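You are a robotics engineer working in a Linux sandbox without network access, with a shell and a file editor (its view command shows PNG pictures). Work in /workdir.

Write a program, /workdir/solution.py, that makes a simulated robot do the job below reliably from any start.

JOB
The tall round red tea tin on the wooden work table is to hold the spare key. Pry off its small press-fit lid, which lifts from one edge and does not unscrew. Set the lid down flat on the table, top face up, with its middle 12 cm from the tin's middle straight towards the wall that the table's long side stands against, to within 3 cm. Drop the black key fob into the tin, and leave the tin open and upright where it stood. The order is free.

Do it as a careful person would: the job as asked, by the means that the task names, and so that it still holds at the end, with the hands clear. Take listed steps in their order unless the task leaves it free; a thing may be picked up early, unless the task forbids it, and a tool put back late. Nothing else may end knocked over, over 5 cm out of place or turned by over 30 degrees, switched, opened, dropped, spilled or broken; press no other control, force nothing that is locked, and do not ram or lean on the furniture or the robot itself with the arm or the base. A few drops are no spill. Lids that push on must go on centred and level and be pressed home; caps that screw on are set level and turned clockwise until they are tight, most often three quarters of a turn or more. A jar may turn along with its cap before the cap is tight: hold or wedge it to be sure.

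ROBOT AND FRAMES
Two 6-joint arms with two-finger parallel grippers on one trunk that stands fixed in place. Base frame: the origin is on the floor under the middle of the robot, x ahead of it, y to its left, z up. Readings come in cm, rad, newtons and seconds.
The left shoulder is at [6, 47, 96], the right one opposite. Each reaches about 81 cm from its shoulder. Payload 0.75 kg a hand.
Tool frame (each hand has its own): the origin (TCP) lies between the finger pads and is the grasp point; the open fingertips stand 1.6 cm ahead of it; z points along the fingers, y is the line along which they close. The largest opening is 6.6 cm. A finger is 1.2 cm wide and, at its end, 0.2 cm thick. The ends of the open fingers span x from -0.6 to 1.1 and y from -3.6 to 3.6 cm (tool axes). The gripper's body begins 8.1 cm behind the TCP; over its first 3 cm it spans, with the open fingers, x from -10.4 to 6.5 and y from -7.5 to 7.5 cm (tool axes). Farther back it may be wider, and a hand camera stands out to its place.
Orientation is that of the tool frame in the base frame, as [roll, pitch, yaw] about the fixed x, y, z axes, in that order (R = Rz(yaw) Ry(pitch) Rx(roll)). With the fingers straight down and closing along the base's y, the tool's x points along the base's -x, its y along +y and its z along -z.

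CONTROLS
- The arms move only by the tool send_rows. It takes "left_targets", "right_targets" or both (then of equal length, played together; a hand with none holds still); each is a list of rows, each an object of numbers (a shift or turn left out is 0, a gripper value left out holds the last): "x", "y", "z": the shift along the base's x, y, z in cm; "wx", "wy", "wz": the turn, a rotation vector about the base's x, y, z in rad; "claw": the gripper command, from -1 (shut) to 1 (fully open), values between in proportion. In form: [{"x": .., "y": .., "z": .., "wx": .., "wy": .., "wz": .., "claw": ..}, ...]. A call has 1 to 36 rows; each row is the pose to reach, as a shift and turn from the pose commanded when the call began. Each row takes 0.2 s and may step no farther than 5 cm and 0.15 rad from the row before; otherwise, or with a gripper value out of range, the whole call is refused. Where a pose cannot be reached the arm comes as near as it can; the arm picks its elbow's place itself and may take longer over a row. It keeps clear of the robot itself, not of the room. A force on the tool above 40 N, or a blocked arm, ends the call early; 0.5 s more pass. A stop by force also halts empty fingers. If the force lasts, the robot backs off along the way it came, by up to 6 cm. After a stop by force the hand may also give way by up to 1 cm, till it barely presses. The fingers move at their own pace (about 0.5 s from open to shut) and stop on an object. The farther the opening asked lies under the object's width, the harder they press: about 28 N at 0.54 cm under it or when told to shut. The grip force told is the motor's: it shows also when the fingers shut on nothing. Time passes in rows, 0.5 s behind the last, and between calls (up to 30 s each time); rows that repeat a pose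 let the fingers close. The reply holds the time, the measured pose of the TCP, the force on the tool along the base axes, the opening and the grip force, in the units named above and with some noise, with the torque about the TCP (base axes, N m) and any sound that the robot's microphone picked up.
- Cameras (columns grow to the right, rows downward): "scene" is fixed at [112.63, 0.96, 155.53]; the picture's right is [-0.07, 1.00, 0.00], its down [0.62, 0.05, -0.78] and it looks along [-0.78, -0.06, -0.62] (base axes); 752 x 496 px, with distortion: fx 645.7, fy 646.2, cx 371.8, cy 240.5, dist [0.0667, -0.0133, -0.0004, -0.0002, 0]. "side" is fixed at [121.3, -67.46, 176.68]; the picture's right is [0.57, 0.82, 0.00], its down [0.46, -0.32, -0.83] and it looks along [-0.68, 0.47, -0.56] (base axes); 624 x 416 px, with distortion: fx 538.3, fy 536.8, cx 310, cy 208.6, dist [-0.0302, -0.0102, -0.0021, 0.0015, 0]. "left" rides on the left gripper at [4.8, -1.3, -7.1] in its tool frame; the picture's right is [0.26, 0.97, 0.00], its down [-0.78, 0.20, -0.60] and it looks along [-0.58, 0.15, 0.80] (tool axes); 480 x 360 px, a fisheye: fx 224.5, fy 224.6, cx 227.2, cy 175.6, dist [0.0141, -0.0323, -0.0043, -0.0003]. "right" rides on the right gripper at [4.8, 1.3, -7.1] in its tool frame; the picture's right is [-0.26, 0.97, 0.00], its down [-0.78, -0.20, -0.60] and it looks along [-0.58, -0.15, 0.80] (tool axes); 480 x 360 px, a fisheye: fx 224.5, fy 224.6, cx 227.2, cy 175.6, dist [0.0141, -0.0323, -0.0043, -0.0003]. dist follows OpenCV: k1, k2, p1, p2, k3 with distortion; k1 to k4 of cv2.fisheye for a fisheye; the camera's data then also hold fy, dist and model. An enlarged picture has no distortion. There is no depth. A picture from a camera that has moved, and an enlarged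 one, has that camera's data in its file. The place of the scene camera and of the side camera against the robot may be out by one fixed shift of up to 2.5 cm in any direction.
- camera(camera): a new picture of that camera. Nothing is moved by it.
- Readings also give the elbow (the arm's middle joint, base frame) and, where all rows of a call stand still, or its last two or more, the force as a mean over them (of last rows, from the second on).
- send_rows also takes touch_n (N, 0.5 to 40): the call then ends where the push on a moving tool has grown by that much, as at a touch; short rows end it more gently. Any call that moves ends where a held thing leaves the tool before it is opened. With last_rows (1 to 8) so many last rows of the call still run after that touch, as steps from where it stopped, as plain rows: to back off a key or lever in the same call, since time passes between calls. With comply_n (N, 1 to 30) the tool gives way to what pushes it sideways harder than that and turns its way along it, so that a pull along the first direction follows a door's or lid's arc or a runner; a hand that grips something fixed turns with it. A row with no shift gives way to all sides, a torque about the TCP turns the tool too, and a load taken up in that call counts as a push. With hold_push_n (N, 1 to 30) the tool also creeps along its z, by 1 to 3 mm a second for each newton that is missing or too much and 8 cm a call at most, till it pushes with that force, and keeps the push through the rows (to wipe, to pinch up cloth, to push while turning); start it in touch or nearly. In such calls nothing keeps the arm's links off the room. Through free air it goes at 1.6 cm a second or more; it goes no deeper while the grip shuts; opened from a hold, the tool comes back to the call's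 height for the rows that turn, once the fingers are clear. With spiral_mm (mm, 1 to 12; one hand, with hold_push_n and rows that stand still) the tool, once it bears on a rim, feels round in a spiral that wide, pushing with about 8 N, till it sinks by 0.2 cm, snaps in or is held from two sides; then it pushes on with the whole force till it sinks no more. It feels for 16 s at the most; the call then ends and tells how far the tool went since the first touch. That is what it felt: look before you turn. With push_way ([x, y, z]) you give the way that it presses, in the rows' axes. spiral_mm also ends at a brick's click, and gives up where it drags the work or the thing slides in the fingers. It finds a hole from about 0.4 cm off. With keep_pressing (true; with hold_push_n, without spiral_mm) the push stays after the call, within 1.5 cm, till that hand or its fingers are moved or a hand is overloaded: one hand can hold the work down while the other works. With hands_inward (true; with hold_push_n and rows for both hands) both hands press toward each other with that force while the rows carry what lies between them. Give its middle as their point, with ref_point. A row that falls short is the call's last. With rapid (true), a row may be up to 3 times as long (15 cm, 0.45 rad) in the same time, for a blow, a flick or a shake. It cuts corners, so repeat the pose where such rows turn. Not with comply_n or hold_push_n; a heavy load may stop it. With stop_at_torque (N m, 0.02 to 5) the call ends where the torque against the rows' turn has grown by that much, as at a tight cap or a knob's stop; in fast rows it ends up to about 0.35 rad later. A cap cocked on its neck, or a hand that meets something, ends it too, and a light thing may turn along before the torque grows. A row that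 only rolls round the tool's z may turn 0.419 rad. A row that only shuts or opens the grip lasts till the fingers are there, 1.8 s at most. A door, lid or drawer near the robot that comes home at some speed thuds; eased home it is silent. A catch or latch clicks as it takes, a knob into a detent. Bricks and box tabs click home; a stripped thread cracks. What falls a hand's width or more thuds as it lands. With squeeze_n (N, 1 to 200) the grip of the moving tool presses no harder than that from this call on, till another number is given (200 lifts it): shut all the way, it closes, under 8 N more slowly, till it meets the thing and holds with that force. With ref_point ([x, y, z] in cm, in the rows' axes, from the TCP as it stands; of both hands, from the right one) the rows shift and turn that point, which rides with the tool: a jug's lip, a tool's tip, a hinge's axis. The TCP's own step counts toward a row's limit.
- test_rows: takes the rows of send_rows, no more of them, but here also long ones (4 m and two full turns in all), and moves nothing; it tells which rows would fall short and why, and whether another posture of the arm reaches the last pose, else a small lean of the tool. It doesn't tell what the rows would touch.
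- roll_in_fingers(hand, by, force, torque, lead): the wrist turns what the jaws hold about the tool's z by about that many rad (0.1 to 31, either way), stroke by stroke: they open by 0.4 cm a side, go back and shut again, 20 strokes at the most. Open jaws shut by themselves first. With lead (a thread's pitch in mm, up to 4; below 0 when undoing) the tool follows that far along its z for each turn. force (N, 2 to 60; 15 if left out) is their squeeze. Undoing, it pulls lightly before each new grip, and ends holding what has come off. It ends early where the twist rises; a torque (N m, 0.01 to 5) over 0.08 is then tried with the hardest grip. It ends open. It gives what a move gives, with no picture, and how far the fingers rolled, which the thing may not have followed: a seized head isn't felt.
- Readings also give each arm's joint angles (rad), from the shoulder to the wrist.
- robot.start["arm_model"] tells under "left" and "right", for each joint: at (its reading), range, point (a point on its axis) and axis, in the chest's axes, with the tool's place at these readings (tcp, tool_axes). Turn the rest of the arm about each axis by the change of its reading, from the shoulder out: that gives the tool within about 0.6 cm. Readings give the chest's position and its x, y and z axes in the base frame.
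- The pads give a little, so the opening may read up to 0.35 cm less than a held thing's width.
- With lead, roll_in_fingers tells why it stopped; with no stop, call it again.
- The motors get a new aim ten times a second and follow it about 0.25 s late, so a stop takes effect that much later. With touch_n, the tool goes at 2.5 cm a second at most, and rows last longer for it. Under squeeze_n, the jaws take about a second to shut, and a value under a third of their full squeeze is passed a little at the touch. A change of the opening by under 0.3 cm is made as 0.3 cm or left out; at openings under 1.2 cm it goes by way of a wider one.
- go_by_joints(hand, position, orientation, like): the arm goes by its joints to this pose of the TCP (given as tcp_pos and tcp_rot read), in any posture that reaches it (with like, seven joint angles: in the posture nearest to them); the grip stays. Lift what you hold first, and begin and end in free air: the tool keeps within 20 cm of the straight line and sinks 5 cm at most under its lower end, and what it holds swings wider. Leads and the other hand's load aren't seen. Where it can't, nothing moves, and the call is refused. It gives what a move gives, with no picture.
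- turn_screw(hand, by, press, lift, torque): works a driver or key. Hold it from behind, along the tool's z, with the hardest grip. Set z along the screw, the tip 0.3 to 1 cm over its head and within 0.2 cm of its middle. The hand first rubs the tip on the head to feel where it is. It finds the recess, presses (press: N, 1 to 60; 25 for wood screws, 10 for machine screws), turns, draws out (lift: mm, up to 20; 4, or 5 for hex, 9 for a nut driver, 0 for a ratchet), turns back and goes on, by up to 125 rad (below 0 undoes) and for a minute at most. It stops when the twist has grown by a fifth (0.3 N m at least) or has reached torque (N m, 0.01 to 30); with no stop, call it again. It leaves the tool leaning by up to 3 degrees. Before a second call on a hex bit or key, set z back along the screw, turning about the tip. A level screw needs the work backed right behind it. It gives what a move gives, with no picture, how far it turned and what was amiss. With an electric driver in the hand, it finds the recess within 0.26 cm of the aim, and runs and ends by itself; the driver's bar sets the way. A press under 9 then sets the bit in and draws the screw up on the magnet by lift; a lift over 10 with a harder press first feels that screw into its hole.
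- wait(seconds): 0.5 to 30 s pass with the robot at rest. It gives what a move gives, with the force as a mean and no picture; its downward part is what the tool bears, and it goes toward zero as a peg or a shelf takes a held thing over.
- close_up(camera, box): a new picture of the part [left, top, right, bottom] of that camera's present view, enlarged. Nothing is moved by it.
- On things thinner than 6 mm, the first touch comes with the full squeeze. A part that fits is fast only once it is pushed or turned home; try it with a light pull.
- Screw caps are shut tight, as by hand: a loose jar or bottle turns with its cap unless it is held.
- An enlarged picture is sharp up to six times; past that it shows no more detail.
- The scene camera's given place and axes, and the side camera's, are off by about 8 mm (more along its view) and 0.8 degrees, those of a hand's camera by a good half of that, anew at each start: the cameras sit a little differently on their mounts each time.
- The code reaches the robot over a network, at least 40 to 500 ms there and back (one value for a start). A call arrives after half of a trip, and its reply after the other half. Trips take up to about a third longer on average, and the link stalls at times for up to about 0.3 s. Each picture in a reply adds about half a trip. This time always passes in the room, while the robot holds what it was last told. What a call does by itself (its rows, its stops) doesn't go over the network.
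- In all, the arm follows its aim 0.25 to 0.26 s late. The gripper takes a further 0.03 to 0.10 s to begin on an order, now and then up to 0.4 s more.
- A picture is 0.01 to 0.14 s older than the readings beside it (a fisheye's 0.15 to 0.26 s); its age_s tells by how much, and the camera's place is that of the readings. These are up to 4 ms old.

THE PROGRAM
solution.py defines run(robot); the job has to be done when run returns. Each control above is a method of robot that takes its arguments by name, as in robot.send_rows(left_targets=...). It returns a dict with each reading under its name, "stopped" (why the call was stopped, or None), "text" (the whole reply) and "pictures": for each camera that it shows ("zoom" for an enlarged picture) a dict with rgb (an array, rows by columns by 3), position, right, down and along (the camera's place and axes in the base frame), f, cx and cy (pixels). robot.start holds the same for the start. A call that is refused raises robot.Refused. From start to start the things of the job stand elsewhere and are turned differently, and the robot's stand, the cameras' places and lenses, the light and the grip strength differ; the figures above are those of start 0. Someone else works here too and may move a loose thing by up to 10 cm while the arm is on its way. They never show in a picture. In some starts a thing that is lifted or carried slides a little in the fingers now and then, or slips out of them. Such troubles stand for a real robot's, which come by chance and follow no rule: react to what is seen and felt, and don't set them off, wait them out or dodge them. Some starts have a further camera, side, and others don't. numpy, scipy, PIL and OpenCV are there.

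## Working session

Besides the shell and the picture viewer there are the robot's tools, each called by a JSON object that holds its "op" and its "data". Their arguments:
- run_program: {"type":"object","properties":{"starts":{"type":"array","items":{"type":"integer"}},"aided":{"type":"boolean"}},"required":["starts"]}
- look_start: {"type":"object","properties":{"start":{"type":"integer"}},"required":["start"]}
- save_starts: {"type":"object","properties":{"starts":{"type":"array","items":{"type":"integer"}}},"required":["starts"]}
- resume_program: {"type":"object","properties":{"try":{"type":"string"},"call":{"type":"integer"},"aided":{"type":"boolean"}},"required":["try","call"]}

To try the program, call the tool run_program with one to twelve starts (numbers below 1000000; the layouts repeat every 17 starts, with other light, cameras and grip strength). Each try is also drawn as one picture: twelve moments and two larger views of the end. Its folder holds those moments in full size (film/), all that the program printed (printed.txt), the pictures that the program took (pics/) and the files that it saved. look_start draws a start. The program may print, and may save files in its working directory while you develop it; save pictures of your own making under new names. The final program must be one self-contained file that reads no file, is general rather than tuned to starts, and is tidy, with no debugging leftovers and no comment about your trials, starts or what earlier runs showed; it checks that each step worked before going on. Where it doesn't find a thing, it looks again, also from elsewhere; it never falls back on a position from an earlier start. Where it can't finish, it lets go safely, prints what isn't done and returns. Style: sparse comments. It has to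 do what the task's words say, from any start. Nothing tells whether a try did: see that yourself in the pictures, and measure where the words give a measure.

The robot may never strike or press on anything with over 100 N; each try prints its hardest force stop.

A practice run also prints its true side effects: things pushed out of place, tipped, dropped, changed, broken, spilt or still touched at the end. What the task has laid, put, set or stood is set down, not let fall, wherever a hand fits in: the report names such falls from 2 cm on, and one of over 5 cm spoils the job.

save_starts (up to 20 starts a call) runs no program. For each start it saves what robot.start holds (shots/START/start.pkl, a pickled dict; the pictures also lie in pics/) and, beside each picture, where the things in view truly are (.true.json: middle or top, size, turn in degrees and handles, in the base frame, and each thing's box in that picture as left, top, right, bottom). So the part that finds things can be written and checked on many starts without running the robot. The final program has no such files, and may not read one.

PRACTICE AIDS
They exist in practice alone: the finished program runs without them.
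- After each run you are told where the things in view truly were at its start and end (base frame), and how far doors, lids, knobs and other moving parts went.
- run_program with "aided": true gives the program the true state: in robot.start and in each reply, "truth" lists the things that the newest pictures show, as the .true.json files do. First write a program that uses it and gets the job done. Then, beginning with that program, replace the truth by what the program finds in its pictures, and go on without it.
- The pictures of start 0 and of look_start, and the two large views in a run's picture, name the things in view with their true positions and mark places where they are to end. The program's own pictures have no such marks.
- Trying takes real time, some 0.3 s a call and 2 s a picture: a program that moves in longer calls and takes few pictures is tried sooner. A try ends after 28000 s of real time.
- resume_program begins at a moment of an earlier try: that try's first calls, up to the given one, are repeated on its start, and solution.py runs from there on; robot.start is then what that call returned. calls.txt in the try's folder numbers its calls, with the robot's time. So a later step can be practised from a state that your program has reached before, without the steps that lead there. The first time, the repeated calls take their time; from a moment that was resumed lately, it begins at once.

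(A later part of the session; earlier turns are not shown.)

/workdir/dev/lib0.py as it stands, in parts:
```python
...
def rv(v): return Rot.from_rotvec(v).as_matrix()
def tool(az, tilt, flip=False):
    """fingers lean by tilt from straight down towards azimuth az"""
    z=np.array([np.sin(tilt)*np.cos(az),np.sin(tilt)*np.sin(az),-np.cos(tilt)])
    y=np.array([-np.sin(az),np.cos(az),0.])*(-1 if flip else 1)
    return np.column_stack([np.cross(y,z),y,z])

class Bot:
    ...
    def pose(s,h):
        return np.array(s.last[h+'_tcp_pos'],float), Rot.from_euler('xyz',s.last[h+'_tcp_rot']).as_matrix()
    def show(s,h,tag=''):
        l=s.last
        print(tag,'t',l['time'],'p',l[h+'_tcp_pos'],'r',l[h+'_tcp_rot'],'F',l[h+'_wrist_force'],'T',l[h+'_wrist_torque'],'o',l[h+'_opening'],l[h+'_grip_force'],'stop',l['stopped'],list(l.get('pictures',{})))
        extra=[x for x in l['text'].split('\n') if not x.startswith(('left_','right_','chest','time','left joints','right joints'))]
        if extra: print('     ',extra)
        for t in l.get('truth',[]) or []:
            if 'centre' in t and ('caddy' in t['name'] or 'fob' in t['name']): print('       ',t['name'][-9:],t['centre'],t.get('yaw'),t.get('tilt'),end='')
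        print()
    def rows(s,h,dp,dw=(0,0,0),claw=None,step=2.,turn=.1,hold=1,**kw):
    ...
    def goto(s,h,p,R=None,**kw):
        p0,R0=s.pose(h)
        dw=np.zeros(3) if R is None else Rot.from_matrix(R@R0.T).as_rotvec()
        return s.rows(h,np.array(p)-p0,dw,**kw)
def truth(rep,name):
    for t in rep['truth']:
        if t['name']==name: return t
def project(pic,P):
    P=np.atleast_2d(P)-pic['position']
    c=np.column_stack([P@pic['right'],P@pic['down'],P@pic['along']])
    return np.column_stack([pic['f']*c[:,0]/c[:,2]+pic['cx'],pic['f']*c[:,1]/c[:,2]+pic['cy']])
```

```bash
cd /workdir; head -c 3500 runs/004_start2/printed.txt; cat > dev/mont.py <<'E'
import cv2,glob,sys,numpy as np,os
def mont(files,out,cols=3,scale=1.0,gamma=1.0):
    ims=[]
    for f in files:
        im=cv2.imread(f)
        if gamma!=1: im=(255*(im/255.)**gamma).astype(np.uint8)
        im=cv2.resize(im,None,fx=scale,fy=scale,interpolation=cv2.INTER_AREA if scale<1 else cv2.INTER_CUBIC)
        cv2.putText(im,os.path.basename(f)[:-4],(4,14),0,.5,(0,255,255),1); ims.append(im)
    h=max(i.shape[0] for i in ims);w=max(i.shape[1] for i in ims)
    ims=[cv2.copyMakeBorder(i,0,h-i.shape[0],0,w-i.shape[1],0) for i in ims]
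    cols=min(cols,len(ims))
    while len(ims)%cols: ims.append(ims[0]*0)
    cv2.imwrite(out,np.vstack([np.hstack(ims[i:i+cols]) for i in range(0,len(ims),cols)]))
if __name__=='__main__':
    cols,scale,gamma=int(sys.argv[1]),float(sys.argv[2]),float(sys.argv[3])
    mont(sys.argv[4:],'/workdir/pics/t.png',cols,scale,gamma)
E
python3 dev/mont.py 3 1 1 runs/004_start2/pics/*left.png
```

```text
above t 3.1 p [41.86, 12.2, 107.52] r [-3.133, 0.187, 2.376] F [-15.2, 15.2, -9.6] T [-0.01, 0.12, 0.02] o 6.6 0.0 stop None []
        tea caddy [42.1, 12.1, 87.3] -180.0 0        caddy lid [42.1, 12.1, 95.9] -180.0 0        key fob [34.8, -3.0, 78.7] 172.0 0
time: 3.1
left_tcp_pos: [41.86, 12.2, 107.52]
left_tcp_rot: [-3.133, 0.187, 2.376]
left_wrist_force: [-15.2, 15.2, -9.6]
left_wrist_torque: [-0.01, 0.12, 0.02]
left_opening: 6.6
left_grip_force: 0.0
left_joint angles: [0.766, 0.384, 0.0, 1.0, 0.009, 1.571, 0.0]
left_elbow: [18.12, 35.4, 121.6]
right_tcp_pos: [30.04, -47.06, 115.84]
right_tcp_rot: [-3.138, -0.007, -3.14]
right_wrist_force: [0.2, -1.3, -0.6]
right_wrist_torque: [0.08, -0.23, 0.03]
right_opening: 6.6
right_grip_force: 0.0
right_joint angles: [0.0, -0.337, 0.0, 1.583, -0.003, 1.901, -0.002]
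right_elbow: [1.7, -47.0, 126.32]
left joints allow a turn about the tool's z of: [2.967, -2.967]
chest position: [-0.01, 0.0, 96.0]
chest axes: [[1.0, 0.0, 0.0], [0.0, 1.0, 0.0], [0.0, 0.0, 1.0]]
taken dict_keys(['stopped', 'text', 'taken', 'truth', 'pictures'])
above2 t 4.6 p [42.25, 11.84, 101.2] r [-3.135, 0.187, 2.374] F [11.9, -11.9, 6.3] T [0.14, 0.35, 0.05] o 6.6 0.1 stop None []
        tea caddy [42.1, 12.1, 87.3] -180.0 0        caddy lid [42.1, 12.1, 95.9] -180.0 0        key fob [34.8, -3.0, 78.7] 172.0 0
above3 t 5.7 p [42.17, 12.19, 98.83] r [3.138, 0.197, 2.372] F [16.6, -15.1, 3.7] T [0.18, 0.32, 0.01] o 6.6 0.1 stop None []
        tea caddy [42.1, 12.1, 87.3] -180.0 0        caddy lid [42.1, 12.1, 95.9] -180.0 0        key fob [34.8, -3.0, 78.7] 172.0 0
at t 7.1 p [42.07, 12.28, 97.05] r [3.136, 0.206, 2.37] F [12.3, -10.3, 3.6] T [0.16, 0.37, -0.03] o 6.6 0.2 stop None []
        tea caddy [42.1, 12.1, 87.3] -180.0 0        caddy lid [42.1, 12.1, 95.9] -180.0 0        key fob [34.8, -3.0, 78.7] 172.0 0
shut t 8.8 p [42.04, 12.29, 97.04] r [3.138, 0.206, 2.37] F [5.2, -4.6, -1.1] T [-0.1, -0.25, -0.03] o 5.3 32.9 stop None []
        tea caddy [42.1, 12.1, 87.3] -180.0 0        caddy lid [42.0, 12.1, 95.9] -180.0 0        key fob [34.8, -3.0, 78.7] 172.0 0
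up1 t 10.5 p [41.88, 12.4, 97.35] r [3.138, 0.192, 2.372] F [-4.3, 5.7, -9.1] T [-0.31, -0.19, 0.02] o 5.3 32.6 stop None []
        tea caddy [41.9, 12.3, 87.6] -180.0 0        caddy lid [41.9, 12.2, 96.2] -180.0 0        key fob [34.8, -3.0, 78.7] 172.0 0
up2 t 12.1 p [41.87, 12.39, 98.13] r [3.138, 0.187, 2.372] F [-2.9, 3.0, -10.6] T [-0.27, -0.2, -0.01] o 5.3 33.0 stop None []
        tea caddy [41.9, 12.3, 88.4] -180.0 0        caddy lid [41.9, 12.2, 97.0] -180.0 0        key fob [34.8, -3.0, 78.7] 172.0 0
up3 t 13.6 p [41.89, 12.37, 98.99] r [3.138, 0.185, 2.372] F [-2.4, 1.1, -10.7] T [-0.29, -0.19, 0.01] o 5.3 32.7 stop None []
        tea caddy [41.9, 12.3, 89.3] -180.0 1        caddy lid [41.9, 12.2, 97.9] -180.0 1        key fob [34.8, -3.0, 78.7] 172.0 0
wait t 15.3 p [41.91, 12.34, 99.08] r [3.138, 0.187, 2.372] F [-1.4, 1.3, -9.0] T [-0.25, -0.13, 0.0] o 5.3 33.2 stop None []
        tea caddy [41.9, 12.3, 89.4] -180.0 1        caddy lid [41.9, 12.2, 98.0] -180.0 1        key fob [34.8, -3.0, 78.7] 172.0 0
time: 15.3
left_tcp_pos: [41.91, 12.34, 99.08]
left_tcp_rot: [3.138, 0.187, 2.372]
left_wrist_force: [-1.4, 1.3, -9.0]
left_mean force: [-1.28, 1.49, -9.6]
left_wrist_torque: [-0.25, -0.13, 0.0]
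left_opening: 5.3
left_grip_force: 33.2
left_joint angles: [0.768, 0.368, 0.0, 1.307, -0.003, 1.281, -0.002]
left_elbow: [17.8, 35.6, 121.8]
right_tcp_
```

View /workdir/pics/t.png

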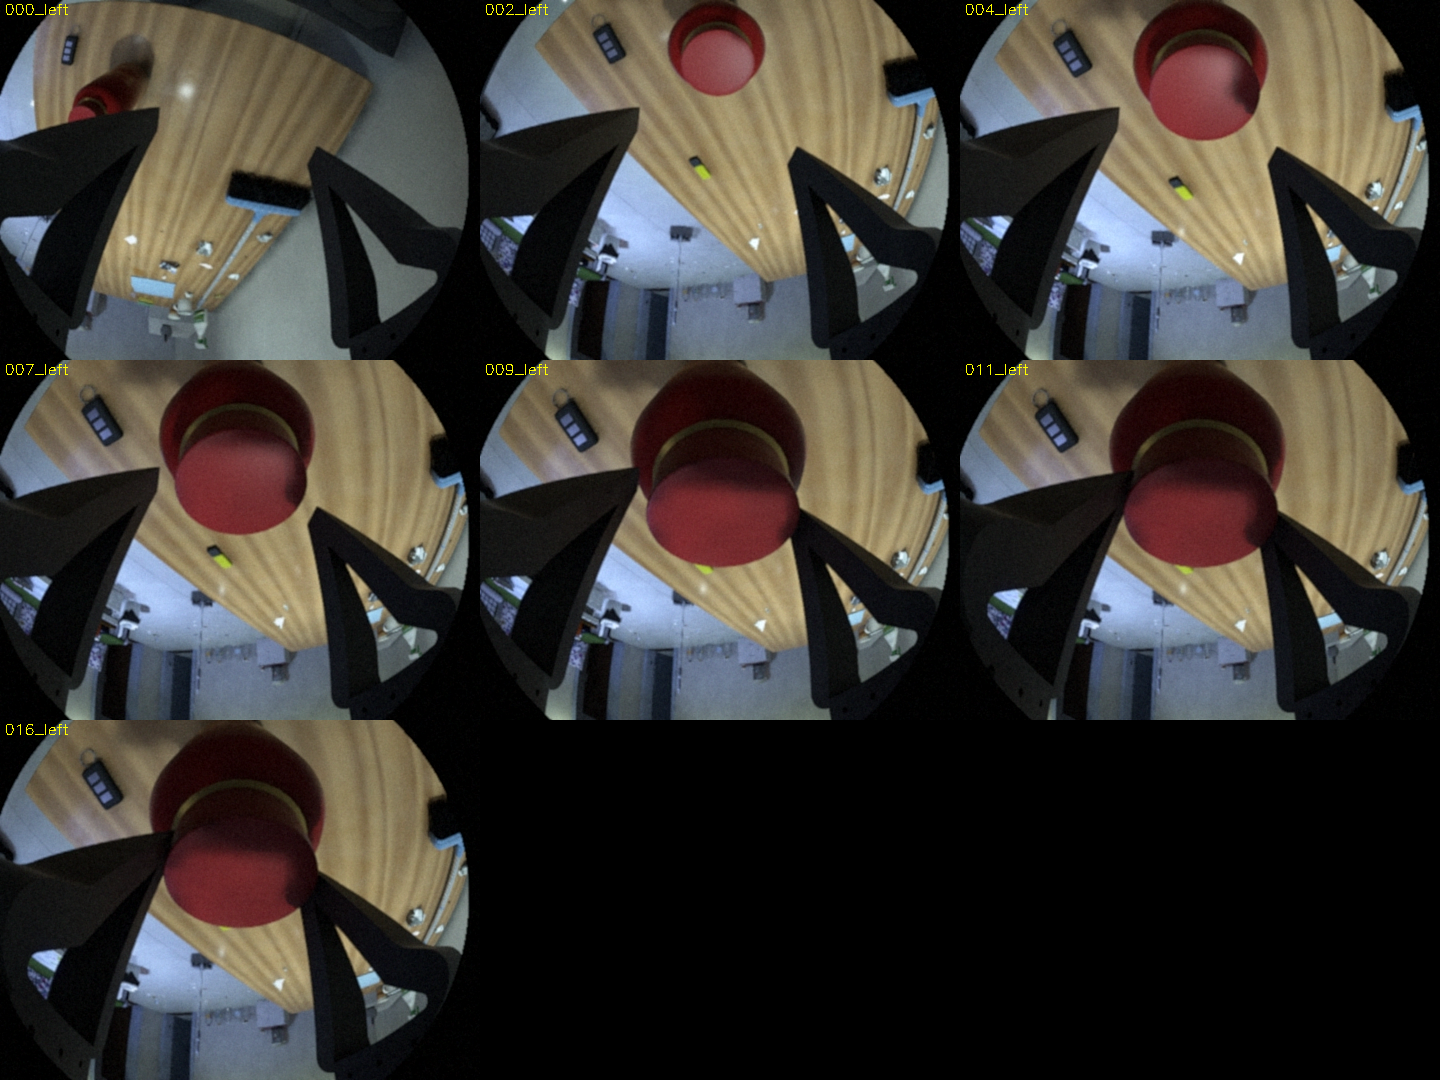

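```bash
cd /workdir/dev && cat ../runs/004_start2/calls.txt | tr '\n' ';'; cat > e2.py <<'E'
def run(robot):
    b=Bot(robot)
    b.show('left','begin')
    p,R=b.pose('left')
    y=R[:,1]; ax=np.cross(y,[0,0,1.]); ax/=np.linalg.norm(ax)
    b.rows('left',[0,0,-.6],step=.3); b.show('left','press')
    # turning about ax lifts the +y side; pivot at the -y edge
    for i in range(8):
        p,R=b.pose('left')
        piv=-2.7*R[:,1]+np.array([0,0,-.8])
        b.rows('left',[0,0,0],ax*0.05,turn=.025,ref_point=[float(v) for v in piv]); b.show('left',f'pry{i}')
        if i%3==1: robot.camera(camera='left')
    b.rows('left',[0,0,3],step=.5); b.show('left','up')
    robot.camera(camera='left')
E
cat lib0.py e2.py > ../solution.py
```

```text
1 3.1 s send_rows;2 3.2 s camera;3 4.6 s send_rows;4 4.7 s camera;5 5.7 s send_rows;6 5.7 s camera;7 7.1 s send_rows;8 7.2 s camera;9 8.8 s send_rows;10 8.9 s camera;11 10.5 s send_rows;12 12.1 s send_rows;13 13.6 s send_rows;14 13.7 s camera;15 15.3 s wait;16 18.1 s send_rows;
```

{"op": "resume_program", "data": {"try": "004_start2", "call": 9, "aided": true}}

```text
start 2: the program ran to its end; ended at 24 s after 14 calls; force stops 0; side effects: round caddy/cap is still touched; round caddy/cap doesn't lie flat; picture: runs/005_start2/film.png
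truly, at the start (base frame, cm): round red tea caddy middle [42.1, 12.1, 87.3], turned -180.0 degrees; round red tea caddy lid middle [42.1, 12.1, 95.9], turned -180.0 degrees; work table top [100.0, 35.5, 78.0], turned -180.0 degrees; key fob middle [34.8, -3.0, 78.7], turned 172.0 degrees; round caddy top [42.1, 12.1, 78.4], turned -180.0 degrees
truly, at the end (base frame, cm): round red tea caddy middle [42.5, 12.6, 87.3], turned -180.0 degrees; round red tea caddy lid middle [42.0, 11.9, 100.0], turned 178.0 degrees; work table top [100.0, 35.5, 78.0], turned -180.0 degrees; key fob middle [34.8, -3.0, 78.7], turned 172.0 degrees; round caddy top [42.5, 12.6, 78.4], turned -180.0 degrees; small highlighter middle [67.6, -4.0, 78.6], turned -180.0 degrees; bristles middle [60.6, 42.4, 81.0], turned to -0.9 degrees (shut -50.0, open 50.0); bristles middle [60.6, 42.4, 79.0], turned to 0.0 degrees (shut -50.0, open 50.0); left work table drawer middle [65.7, 5.6, 66.2], slid to 0.0 (shut 0.0, open 33.0)
truly, parts that move: bristles turns from -50 (shut) to 50 (open) degrees: -0.9 at the start, -0.9 to -0.9 on the way, -0.9 at the end; bristles turns from -50 (shut) to 50 (open) degrees: -0.9 at the start, -0.9 to -0.9 on the way, -0.9 at the end; bristles turns from -50 (shut) to 50 (open) degrees: 0 at the start, 0 to 0 on the way, 0 at the end; left work table drawer slides from 0 (shut) to 330 (open) mm: 0 at the start, 0 to 0 on the way, 0 at the end; bristles turns from -50 (shut) to 50 (open) degrees: -0.9 at the start, -0.9 to -0.9 on the way, -0.9 at the end; bristles turns from -50 (shut) to 50 (open) degrees: 0 at the start, 0 to 0 on the way, 0 at the end
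one []
        tea caddy [42.1, 12.1, 87.3] -180.0 0        caddy lid [42.1, 12.0, 95.9] -180.0 0        key fob [34.8, -3.0, 78.7] 172.0 0
pry0 t 11.4 p [41.72, 11.85, 97.09] r [3.103, 0.22, 2.365] F [0.4, -1.9, -0.2] T [-0.75, 0.15, 0.01] o 5.3 33.0 stop None []
        tea caddy [41.9, 11.8, 87.4] -180.0 2        caddy lid [41.7, 11.6, 96.0] -180.0 2        key fob [34.8, -3.0, 78.7] 172.0 0
pry1 t 12.7 p [41.89, 12.17, 97.21] r [3.038, 0.216, 2.347] F [0.3, 0.4, -0.6] T [-0.32, -0.1, 0.0] o 5.3 32.8 stop None []
      ['heard: pop']
        tea caddy [42.3, 12.3, 87.5] -180.0 2        caddy lid [42.0, 11.9, 96.2] -180.0 5        key fob [34.8, -3.0, 78.7] 172.0 0
pry2 t 14.4 p [41.96, 12.23, 97.29] r [2.988, 0.216, 2.332] F [2.5, -1.4, 0.5] T [-0.28, -0.07, -0.05] o 5.3 32.8 stop None []
        tea caddy [42.3, 12.4, 87.4] -180.0 2        caddy lid [42.1, 12.0, 96.4] 180.0 8        key fob [34.8, -3.0, 78.7] 172.0 0
pry3 t 15.8 p [41.83, 12.32, 97.45] r [2.936, 0.213, 2.323] F [-4.6, 7.5, -4.7] T [-0.3, -0.1, -0.08] o 5.3 33.3 stop None []
        tea caddy [42.3, 12.4, 87.4] -180.0 2        caddy lid [42.0, 12.1, 96.6] 180.0 11        key fob [34.8, -3.0, 78.7] 172.0 0
pry4 t 17.1 p [41.75, 12.32, 97.71] r [2.881, 0.211, 2.313] F [-7.4, 10.8, -4.2] T [-0.3, -0.12, -0.12] o 5.3 32.9 stop None []
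        tea caddy [42.3, 12.5, 87.4] -180.0 2        caddy lid [42.0, 12.1, 96.9] 179.0 14        key fob [34.8, -3.0, 78.7] 172.0 0
pry5 t 18.6 p [41.64, 12.25, 98.01] r [2.835, 0.21, 2.299] F [-10.7, 14.1, -5.3] T [-0.33, -0.07, -0.1] o 5.3 32.8 stop None []
        tea caddy [42.4, 12.5, 87.4] -180.0 1        caddy lid [41.9, 12.0, 97.3] 179.0 17        key fob [34.8, -3.0, 78.7] 172.0 0
pry6 t 20.0 p [41.54, 12.14, 98.14] r [2.78, 0.205, 2.288] F [-10.2, 14.8, -4.2] T [-0.3, -0.08, -0.13] o 5.3 33.1 stop None []
        tea caddy [42.5, 12.6, 87.3] -180.0 0        caddy lid [41.8, 12.0, 97.5] 178.0 20        key fob [34.8, -3.0, 78.7] 172.0 0
pry7 t 21.4 p [41.57, 12.11, 98.36] r [2.731, 0.21, 2.276] F [-6.7, 11.2, -2.1] T [-0.32, -0.07, -0.17] o 5.3 33.1 stop None []
        tea caddy [42.5, 12.6, 87.3] -180.0 0        caddy lid [41.9, 11.9, 97.8] 178.0 22        key fob [34.8, -3.0, 78.7] 172.0 0
up t 23.4 p [41.63, 12.09, 100.59] r [2.726, 0.192, 2.279] F [-6.5, 10.2, -7.0] T [-0.21, -0.25, -0.09] o 5.3 33.0 stop None []
        tea caddy [42.5, 12.6, 87.3] -180.0 0        caddy lid [42.0, 11.9, 100.0] 178.0 23        key fob [34.8, -3.0, 78.7] 172.0 0
```

```bash
cd /workdir/dev && cat ../runs/005_start2/calls.txt | tr '\n' ';'; cat > e3.py <<'E'
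def run(robot):
    b=Bot(robot)
    tin=np.array(truth(robot.start,'round red tea caddy')['centre'])
    fob=truth(robot.start,'key fob')
    az=np.arctan2(tin[1]-47,tin[0]-6)
    R=tool(az,0.2)
    p,_=b.pose('left')
    b.goto('left',p+[0,0,3],R); b.show('left','level')
    robot.camera(camera='left')
    g=np.array([tin[0],tin[1]+12,0])
    b.goto('left',g+[0,0,103],R); b.show('left','over')
    robot.camera(camera='left')
    sc=robot.camera(camera='scene')['pictures']['scene']
    u,v=project(sc,tin+[0,0,8.5])[0];w=41
    robot.close_up(camera='scene',box=[int(u-w*1.5),int(v-w),int(u+w*1.5),int(v+w)])
    b.goto('left',g+[0,0,84],R); b.show('left','low')
    robot.camera(camera='left')
    b.rows('left',[0,0,-6],step=.3,touch_n=6); b.show('left','touch')
    robot.camera(camera='left')
    b.rows('left',[0,0,0],claw=1,hold=2); b.show('left','open')
    b.rows('left',[0,0,5],step=1); b.show('left','up')
    robot.camera(camera='left')
    b.rows('left',[0,0,18]); b.show('left','up')
    robot.camera(camera='left')
    b.goto('left',tin+[0,0,14],tool(az,0.6)); b.show('left','over tin')
    robot.camera(camera='left')
    r=robot.close_up(camera='left',box=[120,0,360,180]); print({k:(v if k!='rgb' else v.shape) for k,v in r['pictures']['zoom'].items()})
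    f=np.array(fob['centre'])
    b.goto('left',f+[0,0,24],tool(az,0.4)); b.show('left','over fob')
    robot.camera(camera='left')
E
cat lib0.py e3.py > ../solution.py
```

```text
1 3.1 s send_rows;2 3.2 s camera;3 4.6 s send_rows;4 4.7 s camera;5 5.7 s send_rows;6 5.7 s camera;7 7.1 s send_rows;8 7.2 s camera;9 8.8 s send_rows;10 10.0 s send_rows;11 11.4 s send_rows;12 12.7 s send_rows;13 12.8 s camera;14 14.4 s send_rows;15 15.8 s send_rows;16 17.1 s send_rows;17 17.2 s camera;18 18.6 s send_rows;19 20.0 s send_rows;20 21.4 s send_rows;21 21.4 s camera;22 23.4 s send_rows;23 23.5 s camera;
```

{"op": "resume_program", "data": {"try": "005_start2", "call": 23, "aided": true}}

```text
start 2: the program ran to its end; ended at 46 s after 20 calls; force stops 0; side effects: none; picture: runs/006_start2/film.png
truly, at the start (base frame, cm): round red tea caddy middle [42.1, 12.1, 87.3], turned -180.0 degrees; round red tea caddy lid middle [42.1, 12.1, 95.9], turned -180.0 degrees; work table top [100.0, 35.5, 78.0], turned -180.0 degrees; key fob middle [34.8, -3.0, 78.7], turned 172.0 degrees; round caddy top [42.1, 12.1, 78.4], turned -180.0 degrees
truly, at the end (base frame, cm): round red tea caddy middle [42.5, 12.6, 87.3], turned -180.0 degrees; round red tea caddy lid middle [42.3, 24.3, 79.1], turned 180.0 degrees; work table top [100.0, 35.5, 78.0], turned -180.0 degrees; key fob middle [34.8, -3.0, 78.7], turned 172.0 degrees; round caddy top [42.5, 12.6, 78.4], turned -180.0 degrees; small highlighter middle [67.6, -4.0, 78.6], turned -180.0 degrees
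truly, parts that move: bristles turns from -50 (shut) to 50 (open) degrees: -0.9 at the start, -0.9 to -0.9 on the way, -0.9 at the end; left work table drawer slides from 0 (shut) to 330 (open) mm: 0 at the start, 0 to 0 on the way, 0 at the end; bristles turns from -50 (shut) to 50 (open) degrees: 0 at the start, 0 to 0 on the way, 0 at the end; bristles turns from -50 (shut) to 50 (open) degrees: -0.9 at the start, -0.9 to -0.9 on the way, -0.9 at the end; bristles turns from -50 (shut) to 50 (open) degrees: 0 at the start, 0 to 0 on the way, 0 at the end; bristles turns from -50 (shut) to 50 (open) degrees: -0.9 at the start, -0.9 to -0.9 on the way, -0.9 at the end; bristles turns from -50 (shut) to 50 (open) degrees: 0 at the start, 0 to 0 on the way, 0 at the end; bristles turns from -50 (shut) to 50 (open) degrees: -0.9 at the start, -0.9 to -0.9 on the way, -0.9 at the end
3] -180.0 0        caddy lid [42.7, 24.5, 102.6] -178.0 2        key fob [34.8, -3.0, 78.7] 172.0 0
low t 30.7 p [42.37, 24.86, 85.51] r [3.14, 0.235, 2.384] F [3.1, -0.6, 5.9] T [0.22, 0.31, -0.08] o 5.3 32.2 stop None []
        tea caddy [42.5, 12.6, 87.3] -180.0 0        caddy lid [42.3, 24.5, 84.4] 180.0 1        key fob [34.8, -3.0, 78.7] 172.0 0
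touch t 35.5 p [42.42, 24.74, 80.17] r [3.14, 0.244, 2.379] F [-0.2, -1.1, -0.7] T [0.01, -0.45, -0.03] o 5.27 32.1 stop stopped in row 21 (left hand): the force on the tool changed by as much as was asked; the commanded pose now lies on the row's line, as far along as the tool got []
      ["stopped in row 21 (left hand): the force on the tool changed by as much as was asked; the commanded pose now lies on the row's line, as far along as the tool got"]
        tea caddy [42.5, 12.6, 87.3] -180.0 0        caddy lid [42.3, 24.3, 79.1] 180.0 0        key fob [34.8, -3.0, 78.7] 172.0 0
open t 37.0 p [42.44, 24.81, 80.19] r [3.137, 0.242, 2.387] F [-0.4, 1.1, -0.3] T [-0.21, -0.27, 0.03] o 6.57 0.1 stop None []
        tea caddy [42.5, 12.6, 87.3] -180.0 0        caddy lid [42.3, 24.3, 79.1] 180.0 0        key fob [34.8, -3.0, 78.7] 172.0 0
up t 38.8 p [42.02, 25.0, 83.96] r [-3.14, 0.215, 2.387] F [-2.0, 1.8, -9.6] T [-0.27, -0.26, 0.05] o 6.57 0.0 stop None []
        tea caddy [42.5, 12.6, 87.3] -180.0 0        caddy lid [42.3, 24.3, 79.1] 180.0 0        key fob [34.8, -3.0, 78.7] 172.0 0
up t 41.4 p [42.69, 24.55, 102.07] r [-3.14, 0.216, 2.386] F [-0.5, 0.8, -8.1] T [-0.28, -0.22, 0.0] o 6.57 0.1 stop None []
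        tea caddy [42.5, 12.6, 87.3] -180.0 0        caddy lid [42.3, 24.3, 79.1] 180.0 0        key fob [34.8, -3.0, 78.7] 172.0 0
over tin t 43.5 p [42.65, 12.67, 103.04] r [3.131, 0.639, 2.382] F [2.7, -3.0, 7.3] T [0.26, 0.22, 0.03] o 6.57 0.0 stop None []
        tea caddy [42.5, 12.6, 87.3] -180.0 0        caddy lid [42.3, 24.3, 79.1] 180.0 0        key fob [34.8, -3.0, 78.7] 172.0 0
{'position': array([ 35.75,  17.31, 105.91]), 'right': array([ 0.511 ,  0.8472, -0.1453]), 'down': array([ 0.3299, -0.0372,  0.9433]), 'along': array([ 0.7938, -0.5299, -0.2984]), 'f': 291.6, 'cx': 203.6, 'cy': 419.2, 'age_s': 0.214, 'rgb': (480, 480, 3)}
over fob t 46.3 p [34.82, -2.76, 101.9] r [3.131, 0.387, 2.375] F [-10.3, 22.0, -7.6] T [-0.26, -0.16, -0.09] o 6.57 0.1 stop None []
        tea caddy [42.5, 12.6, 87.3] -180.0 0        caddy lid [42.3, 24.3, 79.1] 180.0 0        key fob [34.8, -3.0, 78.7] 172.0 0
```

```bash
cd /workdir; ls runs/006_start2/pics/*.png | xargs -n1 basename | tr '\n' ' '; python3 dev/mont.py 3 1 1 $(ls runs/006_start2/pics/*left.png | tail -7) $(ls runs/006_start2/pics/*zoom.png | tail -1); cp pics/t.png pics/t2.png;  python3 dev/mont.py 3 1 0.8 $(ls runs/006_start2/pics/*zoom.png | head -1) $(ls runs/006_start2/pics/*scene.png | tail -1)
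```

```text
029_left.png 032_left.png 034_left.png 035_scene.png 036_zoom.png 038_left.png 041_left.png 044_left.png 047_left.png 049_left.png 050_zoom.png 052_left.png 
```

View /workdir/pics/t2.png

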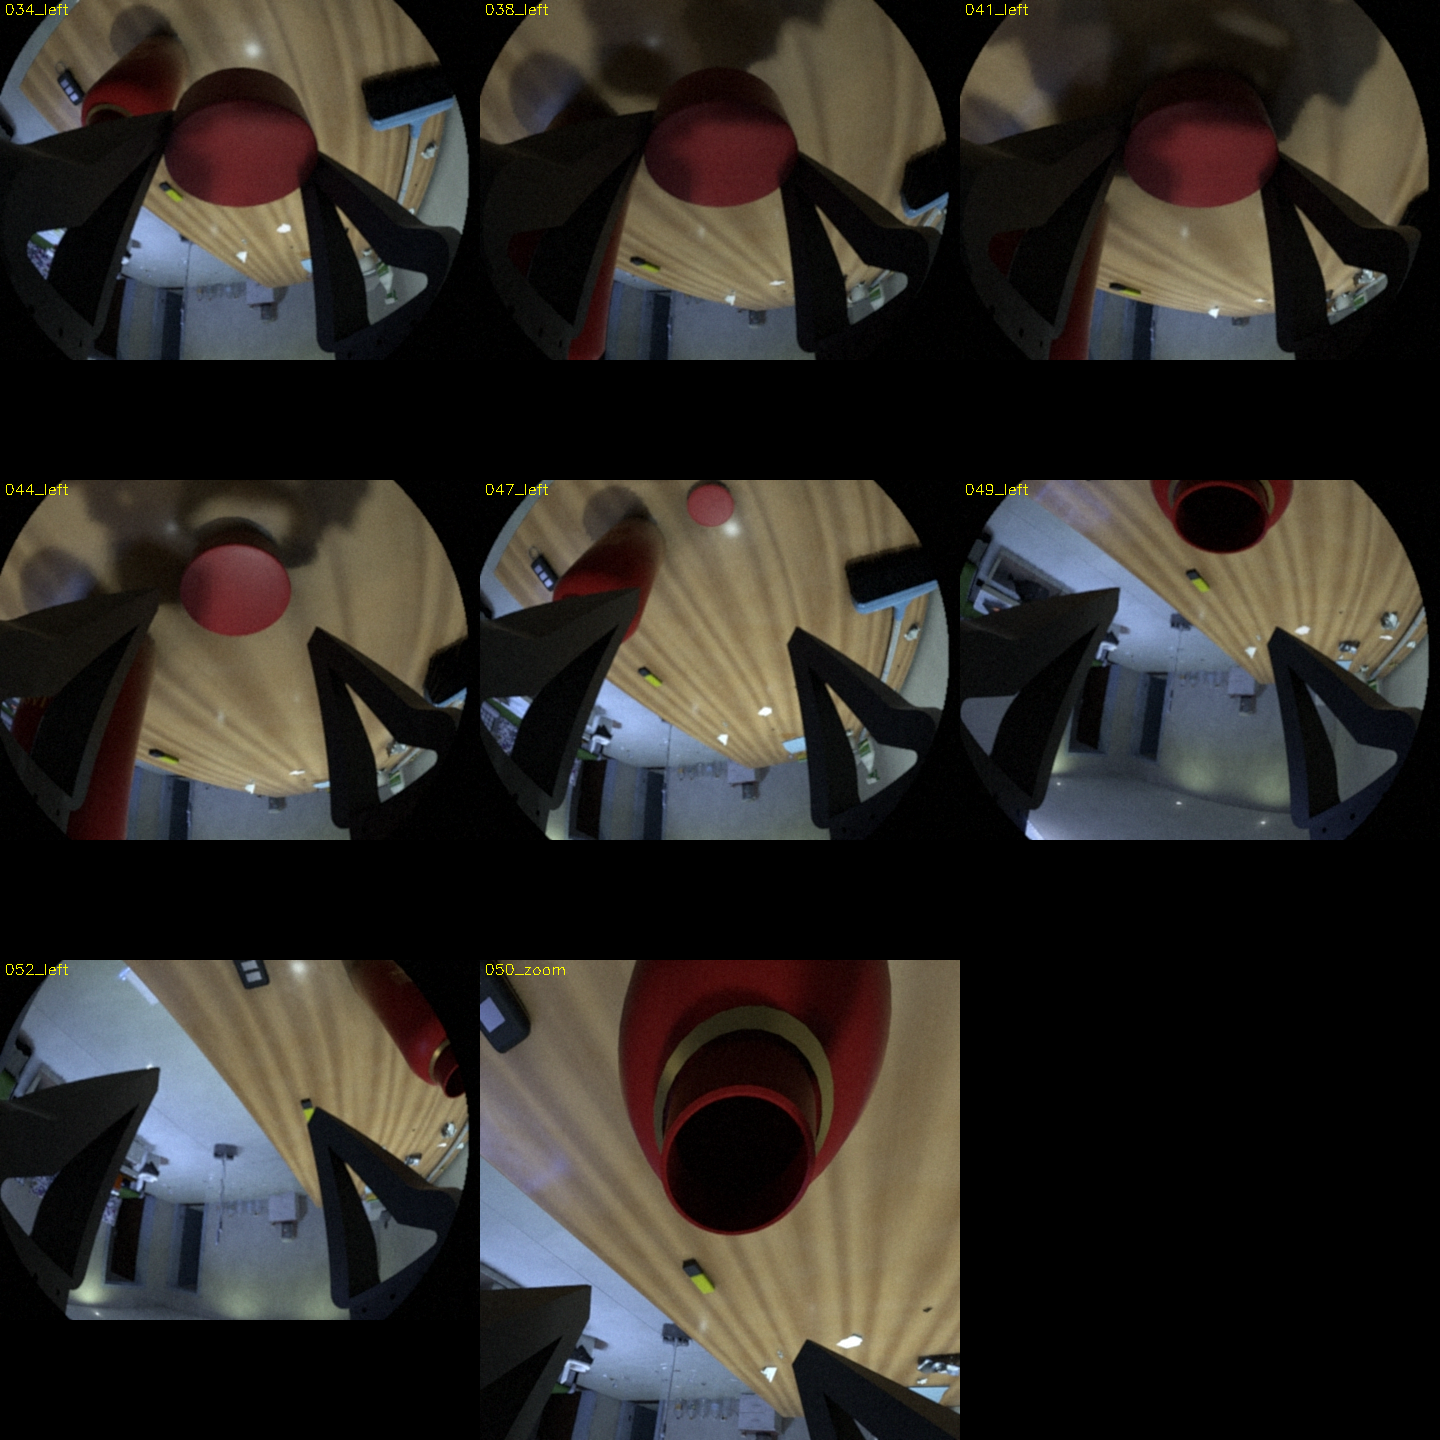

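View /workdir/pics/t.png

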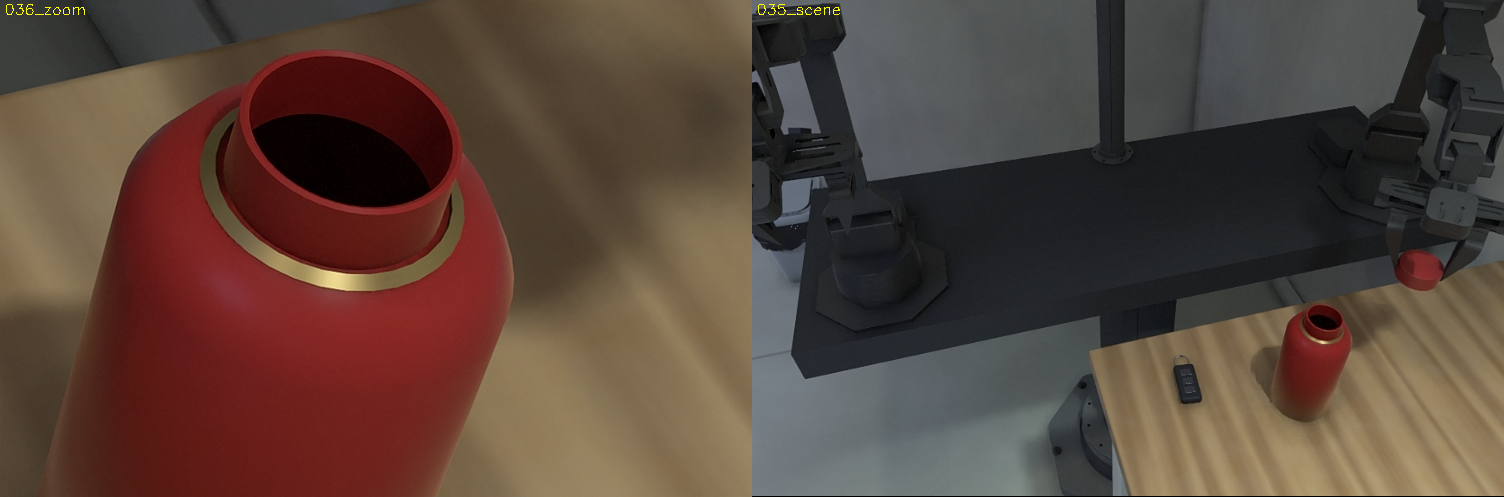

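```bash
cd /workdir/dev && cat > e4.py <<'E'
import pickle
def run(robot):
    b=Bot(robot)
    rng=np.random.default_rng(0)
    pc,Rc=b.pose('left')
    log=[]
    def go(p,R,**kw):
        nonlocal pc,Rc
        b.rows('left',p-pc,Rot.from_matrix(R@Rc.T).as_rotvec(),**kw)
        pc,Rc=np.array(p,float),R
        l=b.last
        log.append(dict(pc=pc,Rc=Rc,p=l['left_tcp_pos'],r=l['left_tcp_rot'],q=l['left_joint angles'],F=l['left_wrist_force'],T=l['left_wrist_torque'],stop=l['stopped'],t=l['time']))
    for P,R in ((np.array([45,20,106.]),tool(-.6,.5)),(np.array([56,30,106.]),tool(.5,1.05)),(np.array([33,40,86.]),tool(-.3,.3))):
        go(P+[0,0,0 if P[2]>100 else 20],R)
        go(P,R)
        for i in range(24):
            s=[2,1,.5][i%3]
            go(P+rng.normal(size=3)*s,rv(rng.normal(size=3)*s*.03)@R,step=1,turn=.05,hold=i%2*2)
    pickle.dump((log,robot.start['arm_model']),open('fric.pkl','wb'))
E
cat lib0.py e4.py > ../solution.py
```

```text
(no output)
```

{"op": "run_program", "data": {"starts": [2,5]}}

```text
start 2: the program ran to its end; ended at 121 s after 78 calls; force stops 0; side effects: none; picture: runs/007_start2/film.png
truly, at the start (base frame, cm): round red tea caddy middle [42.1, 12.1, 87.3], turned -180.0 degrees; round red tea caddy lid middle [42.1, 12.1, 95.9], turned -180.0 degrees; work table top [100.0, 35.5, 78.0], turned -180.0 degrees; key fob middle [34.8, -3.0, 78.7], turned 172.0 degrees; round caddy top [42.1, 12.1, 78.4], turned -180.0 degrees
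truly, at the end (base frame, cm): round red tea caddy middle [42.1, 12.1, 87.3], turned -180.0 degrees; round red tea caddy lid middle [42.1, 12.1, 95.9], turned -180.0 degrees; work table top [100.0, 35.5, 78.0], turned -180.0 degrees; key fob middle [34.8, -3.0, 78.7], turned 172.0 degrees; round caddy top [42.1, 12.1, 78.4], turned -180.0 degrees; bristles middle [60.6, 42.4, 81.0], turned to -0.9 degrees (shut -50.0, open 50.0); bristles middle [60.6, 42.4, 79.0], turned to 0.0 degrees (shut -50.0, open 50.0); bristles middle [60.6, 48.1, 81.0], turned to -0.9 degrees (shut -50.0, open 50.0); bristles middle [60.6, 48.1, 79.0], turned to 0.0 degrees (shut -50.0, open 50.0); bristles middle [60.6, 53.9, 81.0], turned to -0.9 degrees (shut -50.0, open 50.0); bristles middle [60.6, 53.9, 79.0], turned to 0.0 degrees (shut -50.0, open 50.0); bristles middle [60.6, 59.6, 81.0], turned to -0.9 degrees (shut -50.0, open 50.0); bristles middle [60.6, 59.6, 79.0], turned to 0.0 degrees (shut -50.0, open 50.0)
truly, parts that move: bristles turns from -50 (shut) to 50 (open) degrees: -0.9 at the start, -0.9 to -0.9 on the way, -0.9 at the end; bristles turns from -50 (shut) to 50 (open) degrees: 0 at the start, 0 to 0 on the way, 0 at the end; bristles turns from -50 (shut) to 50 (open) degrees: -0.9 at the start, -0.9 to -0.9 on the way, -0.9 at the end; bristles turns from -50 (shut) to 50 (open) degrees: 0 at the start, 0 to 0 on the way, 0 at the end; bristles turns from -50 (shut) to 50 (open) degrees: -0.9 at the start, -0.9 to -0.9 on the way, -0.9 at the end; bristles turns from -50 (shut) to 50 (open) degrees: 0 at the start, 0 to 0 on the way, 0 at the end; bristles turns from -50 (shut) to 50 (open) degrees: -0.9 at the start, -0.9 to -0.9 on the way, -0.9 at the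 end; bristles turns from -50 (shut) to 50 (open) degrees: 0 at the start, 0 to 0 on the way, 0 at the end

start 5: the program ran to its end; ended at 123 s after 78 calls; force stops 0; side effects: none; picture: runs/007_start5/film.png
truly, at the start (base frame, cm): round red tea caddy middle [52.7, 9.2, 87.3], turned -180.0 degrees; round red tea caddy lid middle [52.7, 9.2, 95.9], turned -180.0 degrees; work table top [105.0, 35.5, 78.0], turned -180.0 degrees; key fob middle [48.5, -0.5, 78.7], turned 17.0 degrees
truly, at the end (base frame, cm): round red tea caddy middle [52.7, 9.2, 87.3], turned -180.0 degrees; round red tea caddy lid middle [52.7, 9.2, 95.9], turned -180.0 degrees; work table top [105.0, 35.5, 78.0], turned -180.0 degrees; key fob middle [48.5, -0.5, 78.7], turned 17.0 degrees; bristles middle [65.6, 42.4, 81.0], turned to -0.9 degrees (shut -50.0, open 50.0); bristles middle [65.6, 42.4, 79.0], turned to 0.0 degrees (shut -50.0, open 50.0); bristles middle [65.6, 48.1, 81.0], turned to -0.9 degrees (shut -50.0, open 50.0); bristles middle [65.6, 48.1, 79.0], turned to 0.0 degrees (shut -50.0, open 50.0); bristles middle [65.6, 53.9, 81.0], turned to -0.9 degrees (shut -50.0, open 50.0); bristles middle [65.6, 53.9, 79.0], turned to 0.0 degrees (shut -50.0, open 50.0); bristles middle [65.6, 59.6, 81.0], turned to -0.9 degrees (shut -50.0, open 50.0)
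truly, parts that move: bristles turns from -50 (shut) to 50 (open) degrees: -0.9 at the start, -0.9 to -0.9 on the way, -0.9 at the end; bristles turns from -50 (shut) to 50 (open) degrees: 0 at the start, 0 to 0 on the way, 0 at the end; bristles turns from -50 (shut) to 50 (open) degrees: -0.9 at the start, -0.9 to -0.9 on the way, -0.9 at the end; bristles turns from -50 (shut) to 50 (open) degrees: 0 at the start, 0 to 0 on the way, 0 at the end; bristles turns from -50 (shut) to 50 (open) degrees: -0.9 at the start, -0.9 to -0.9 on the way, -0.9 at the end; bristles turns from -50 (shut) to 50 (open) degrees: 0 at the start, 0 to 0 on the way, 0 at the end; bristles turns from -50 (shut) to 50 (open) degrees: -0.9 at the start, -0.9 to -0.9 on the way, -0.9 at the end; left work table drawer slides from 0 (shut) to 330 (open) mm: 0 at the start, 0 to 0 on the way, 0 at the end
```

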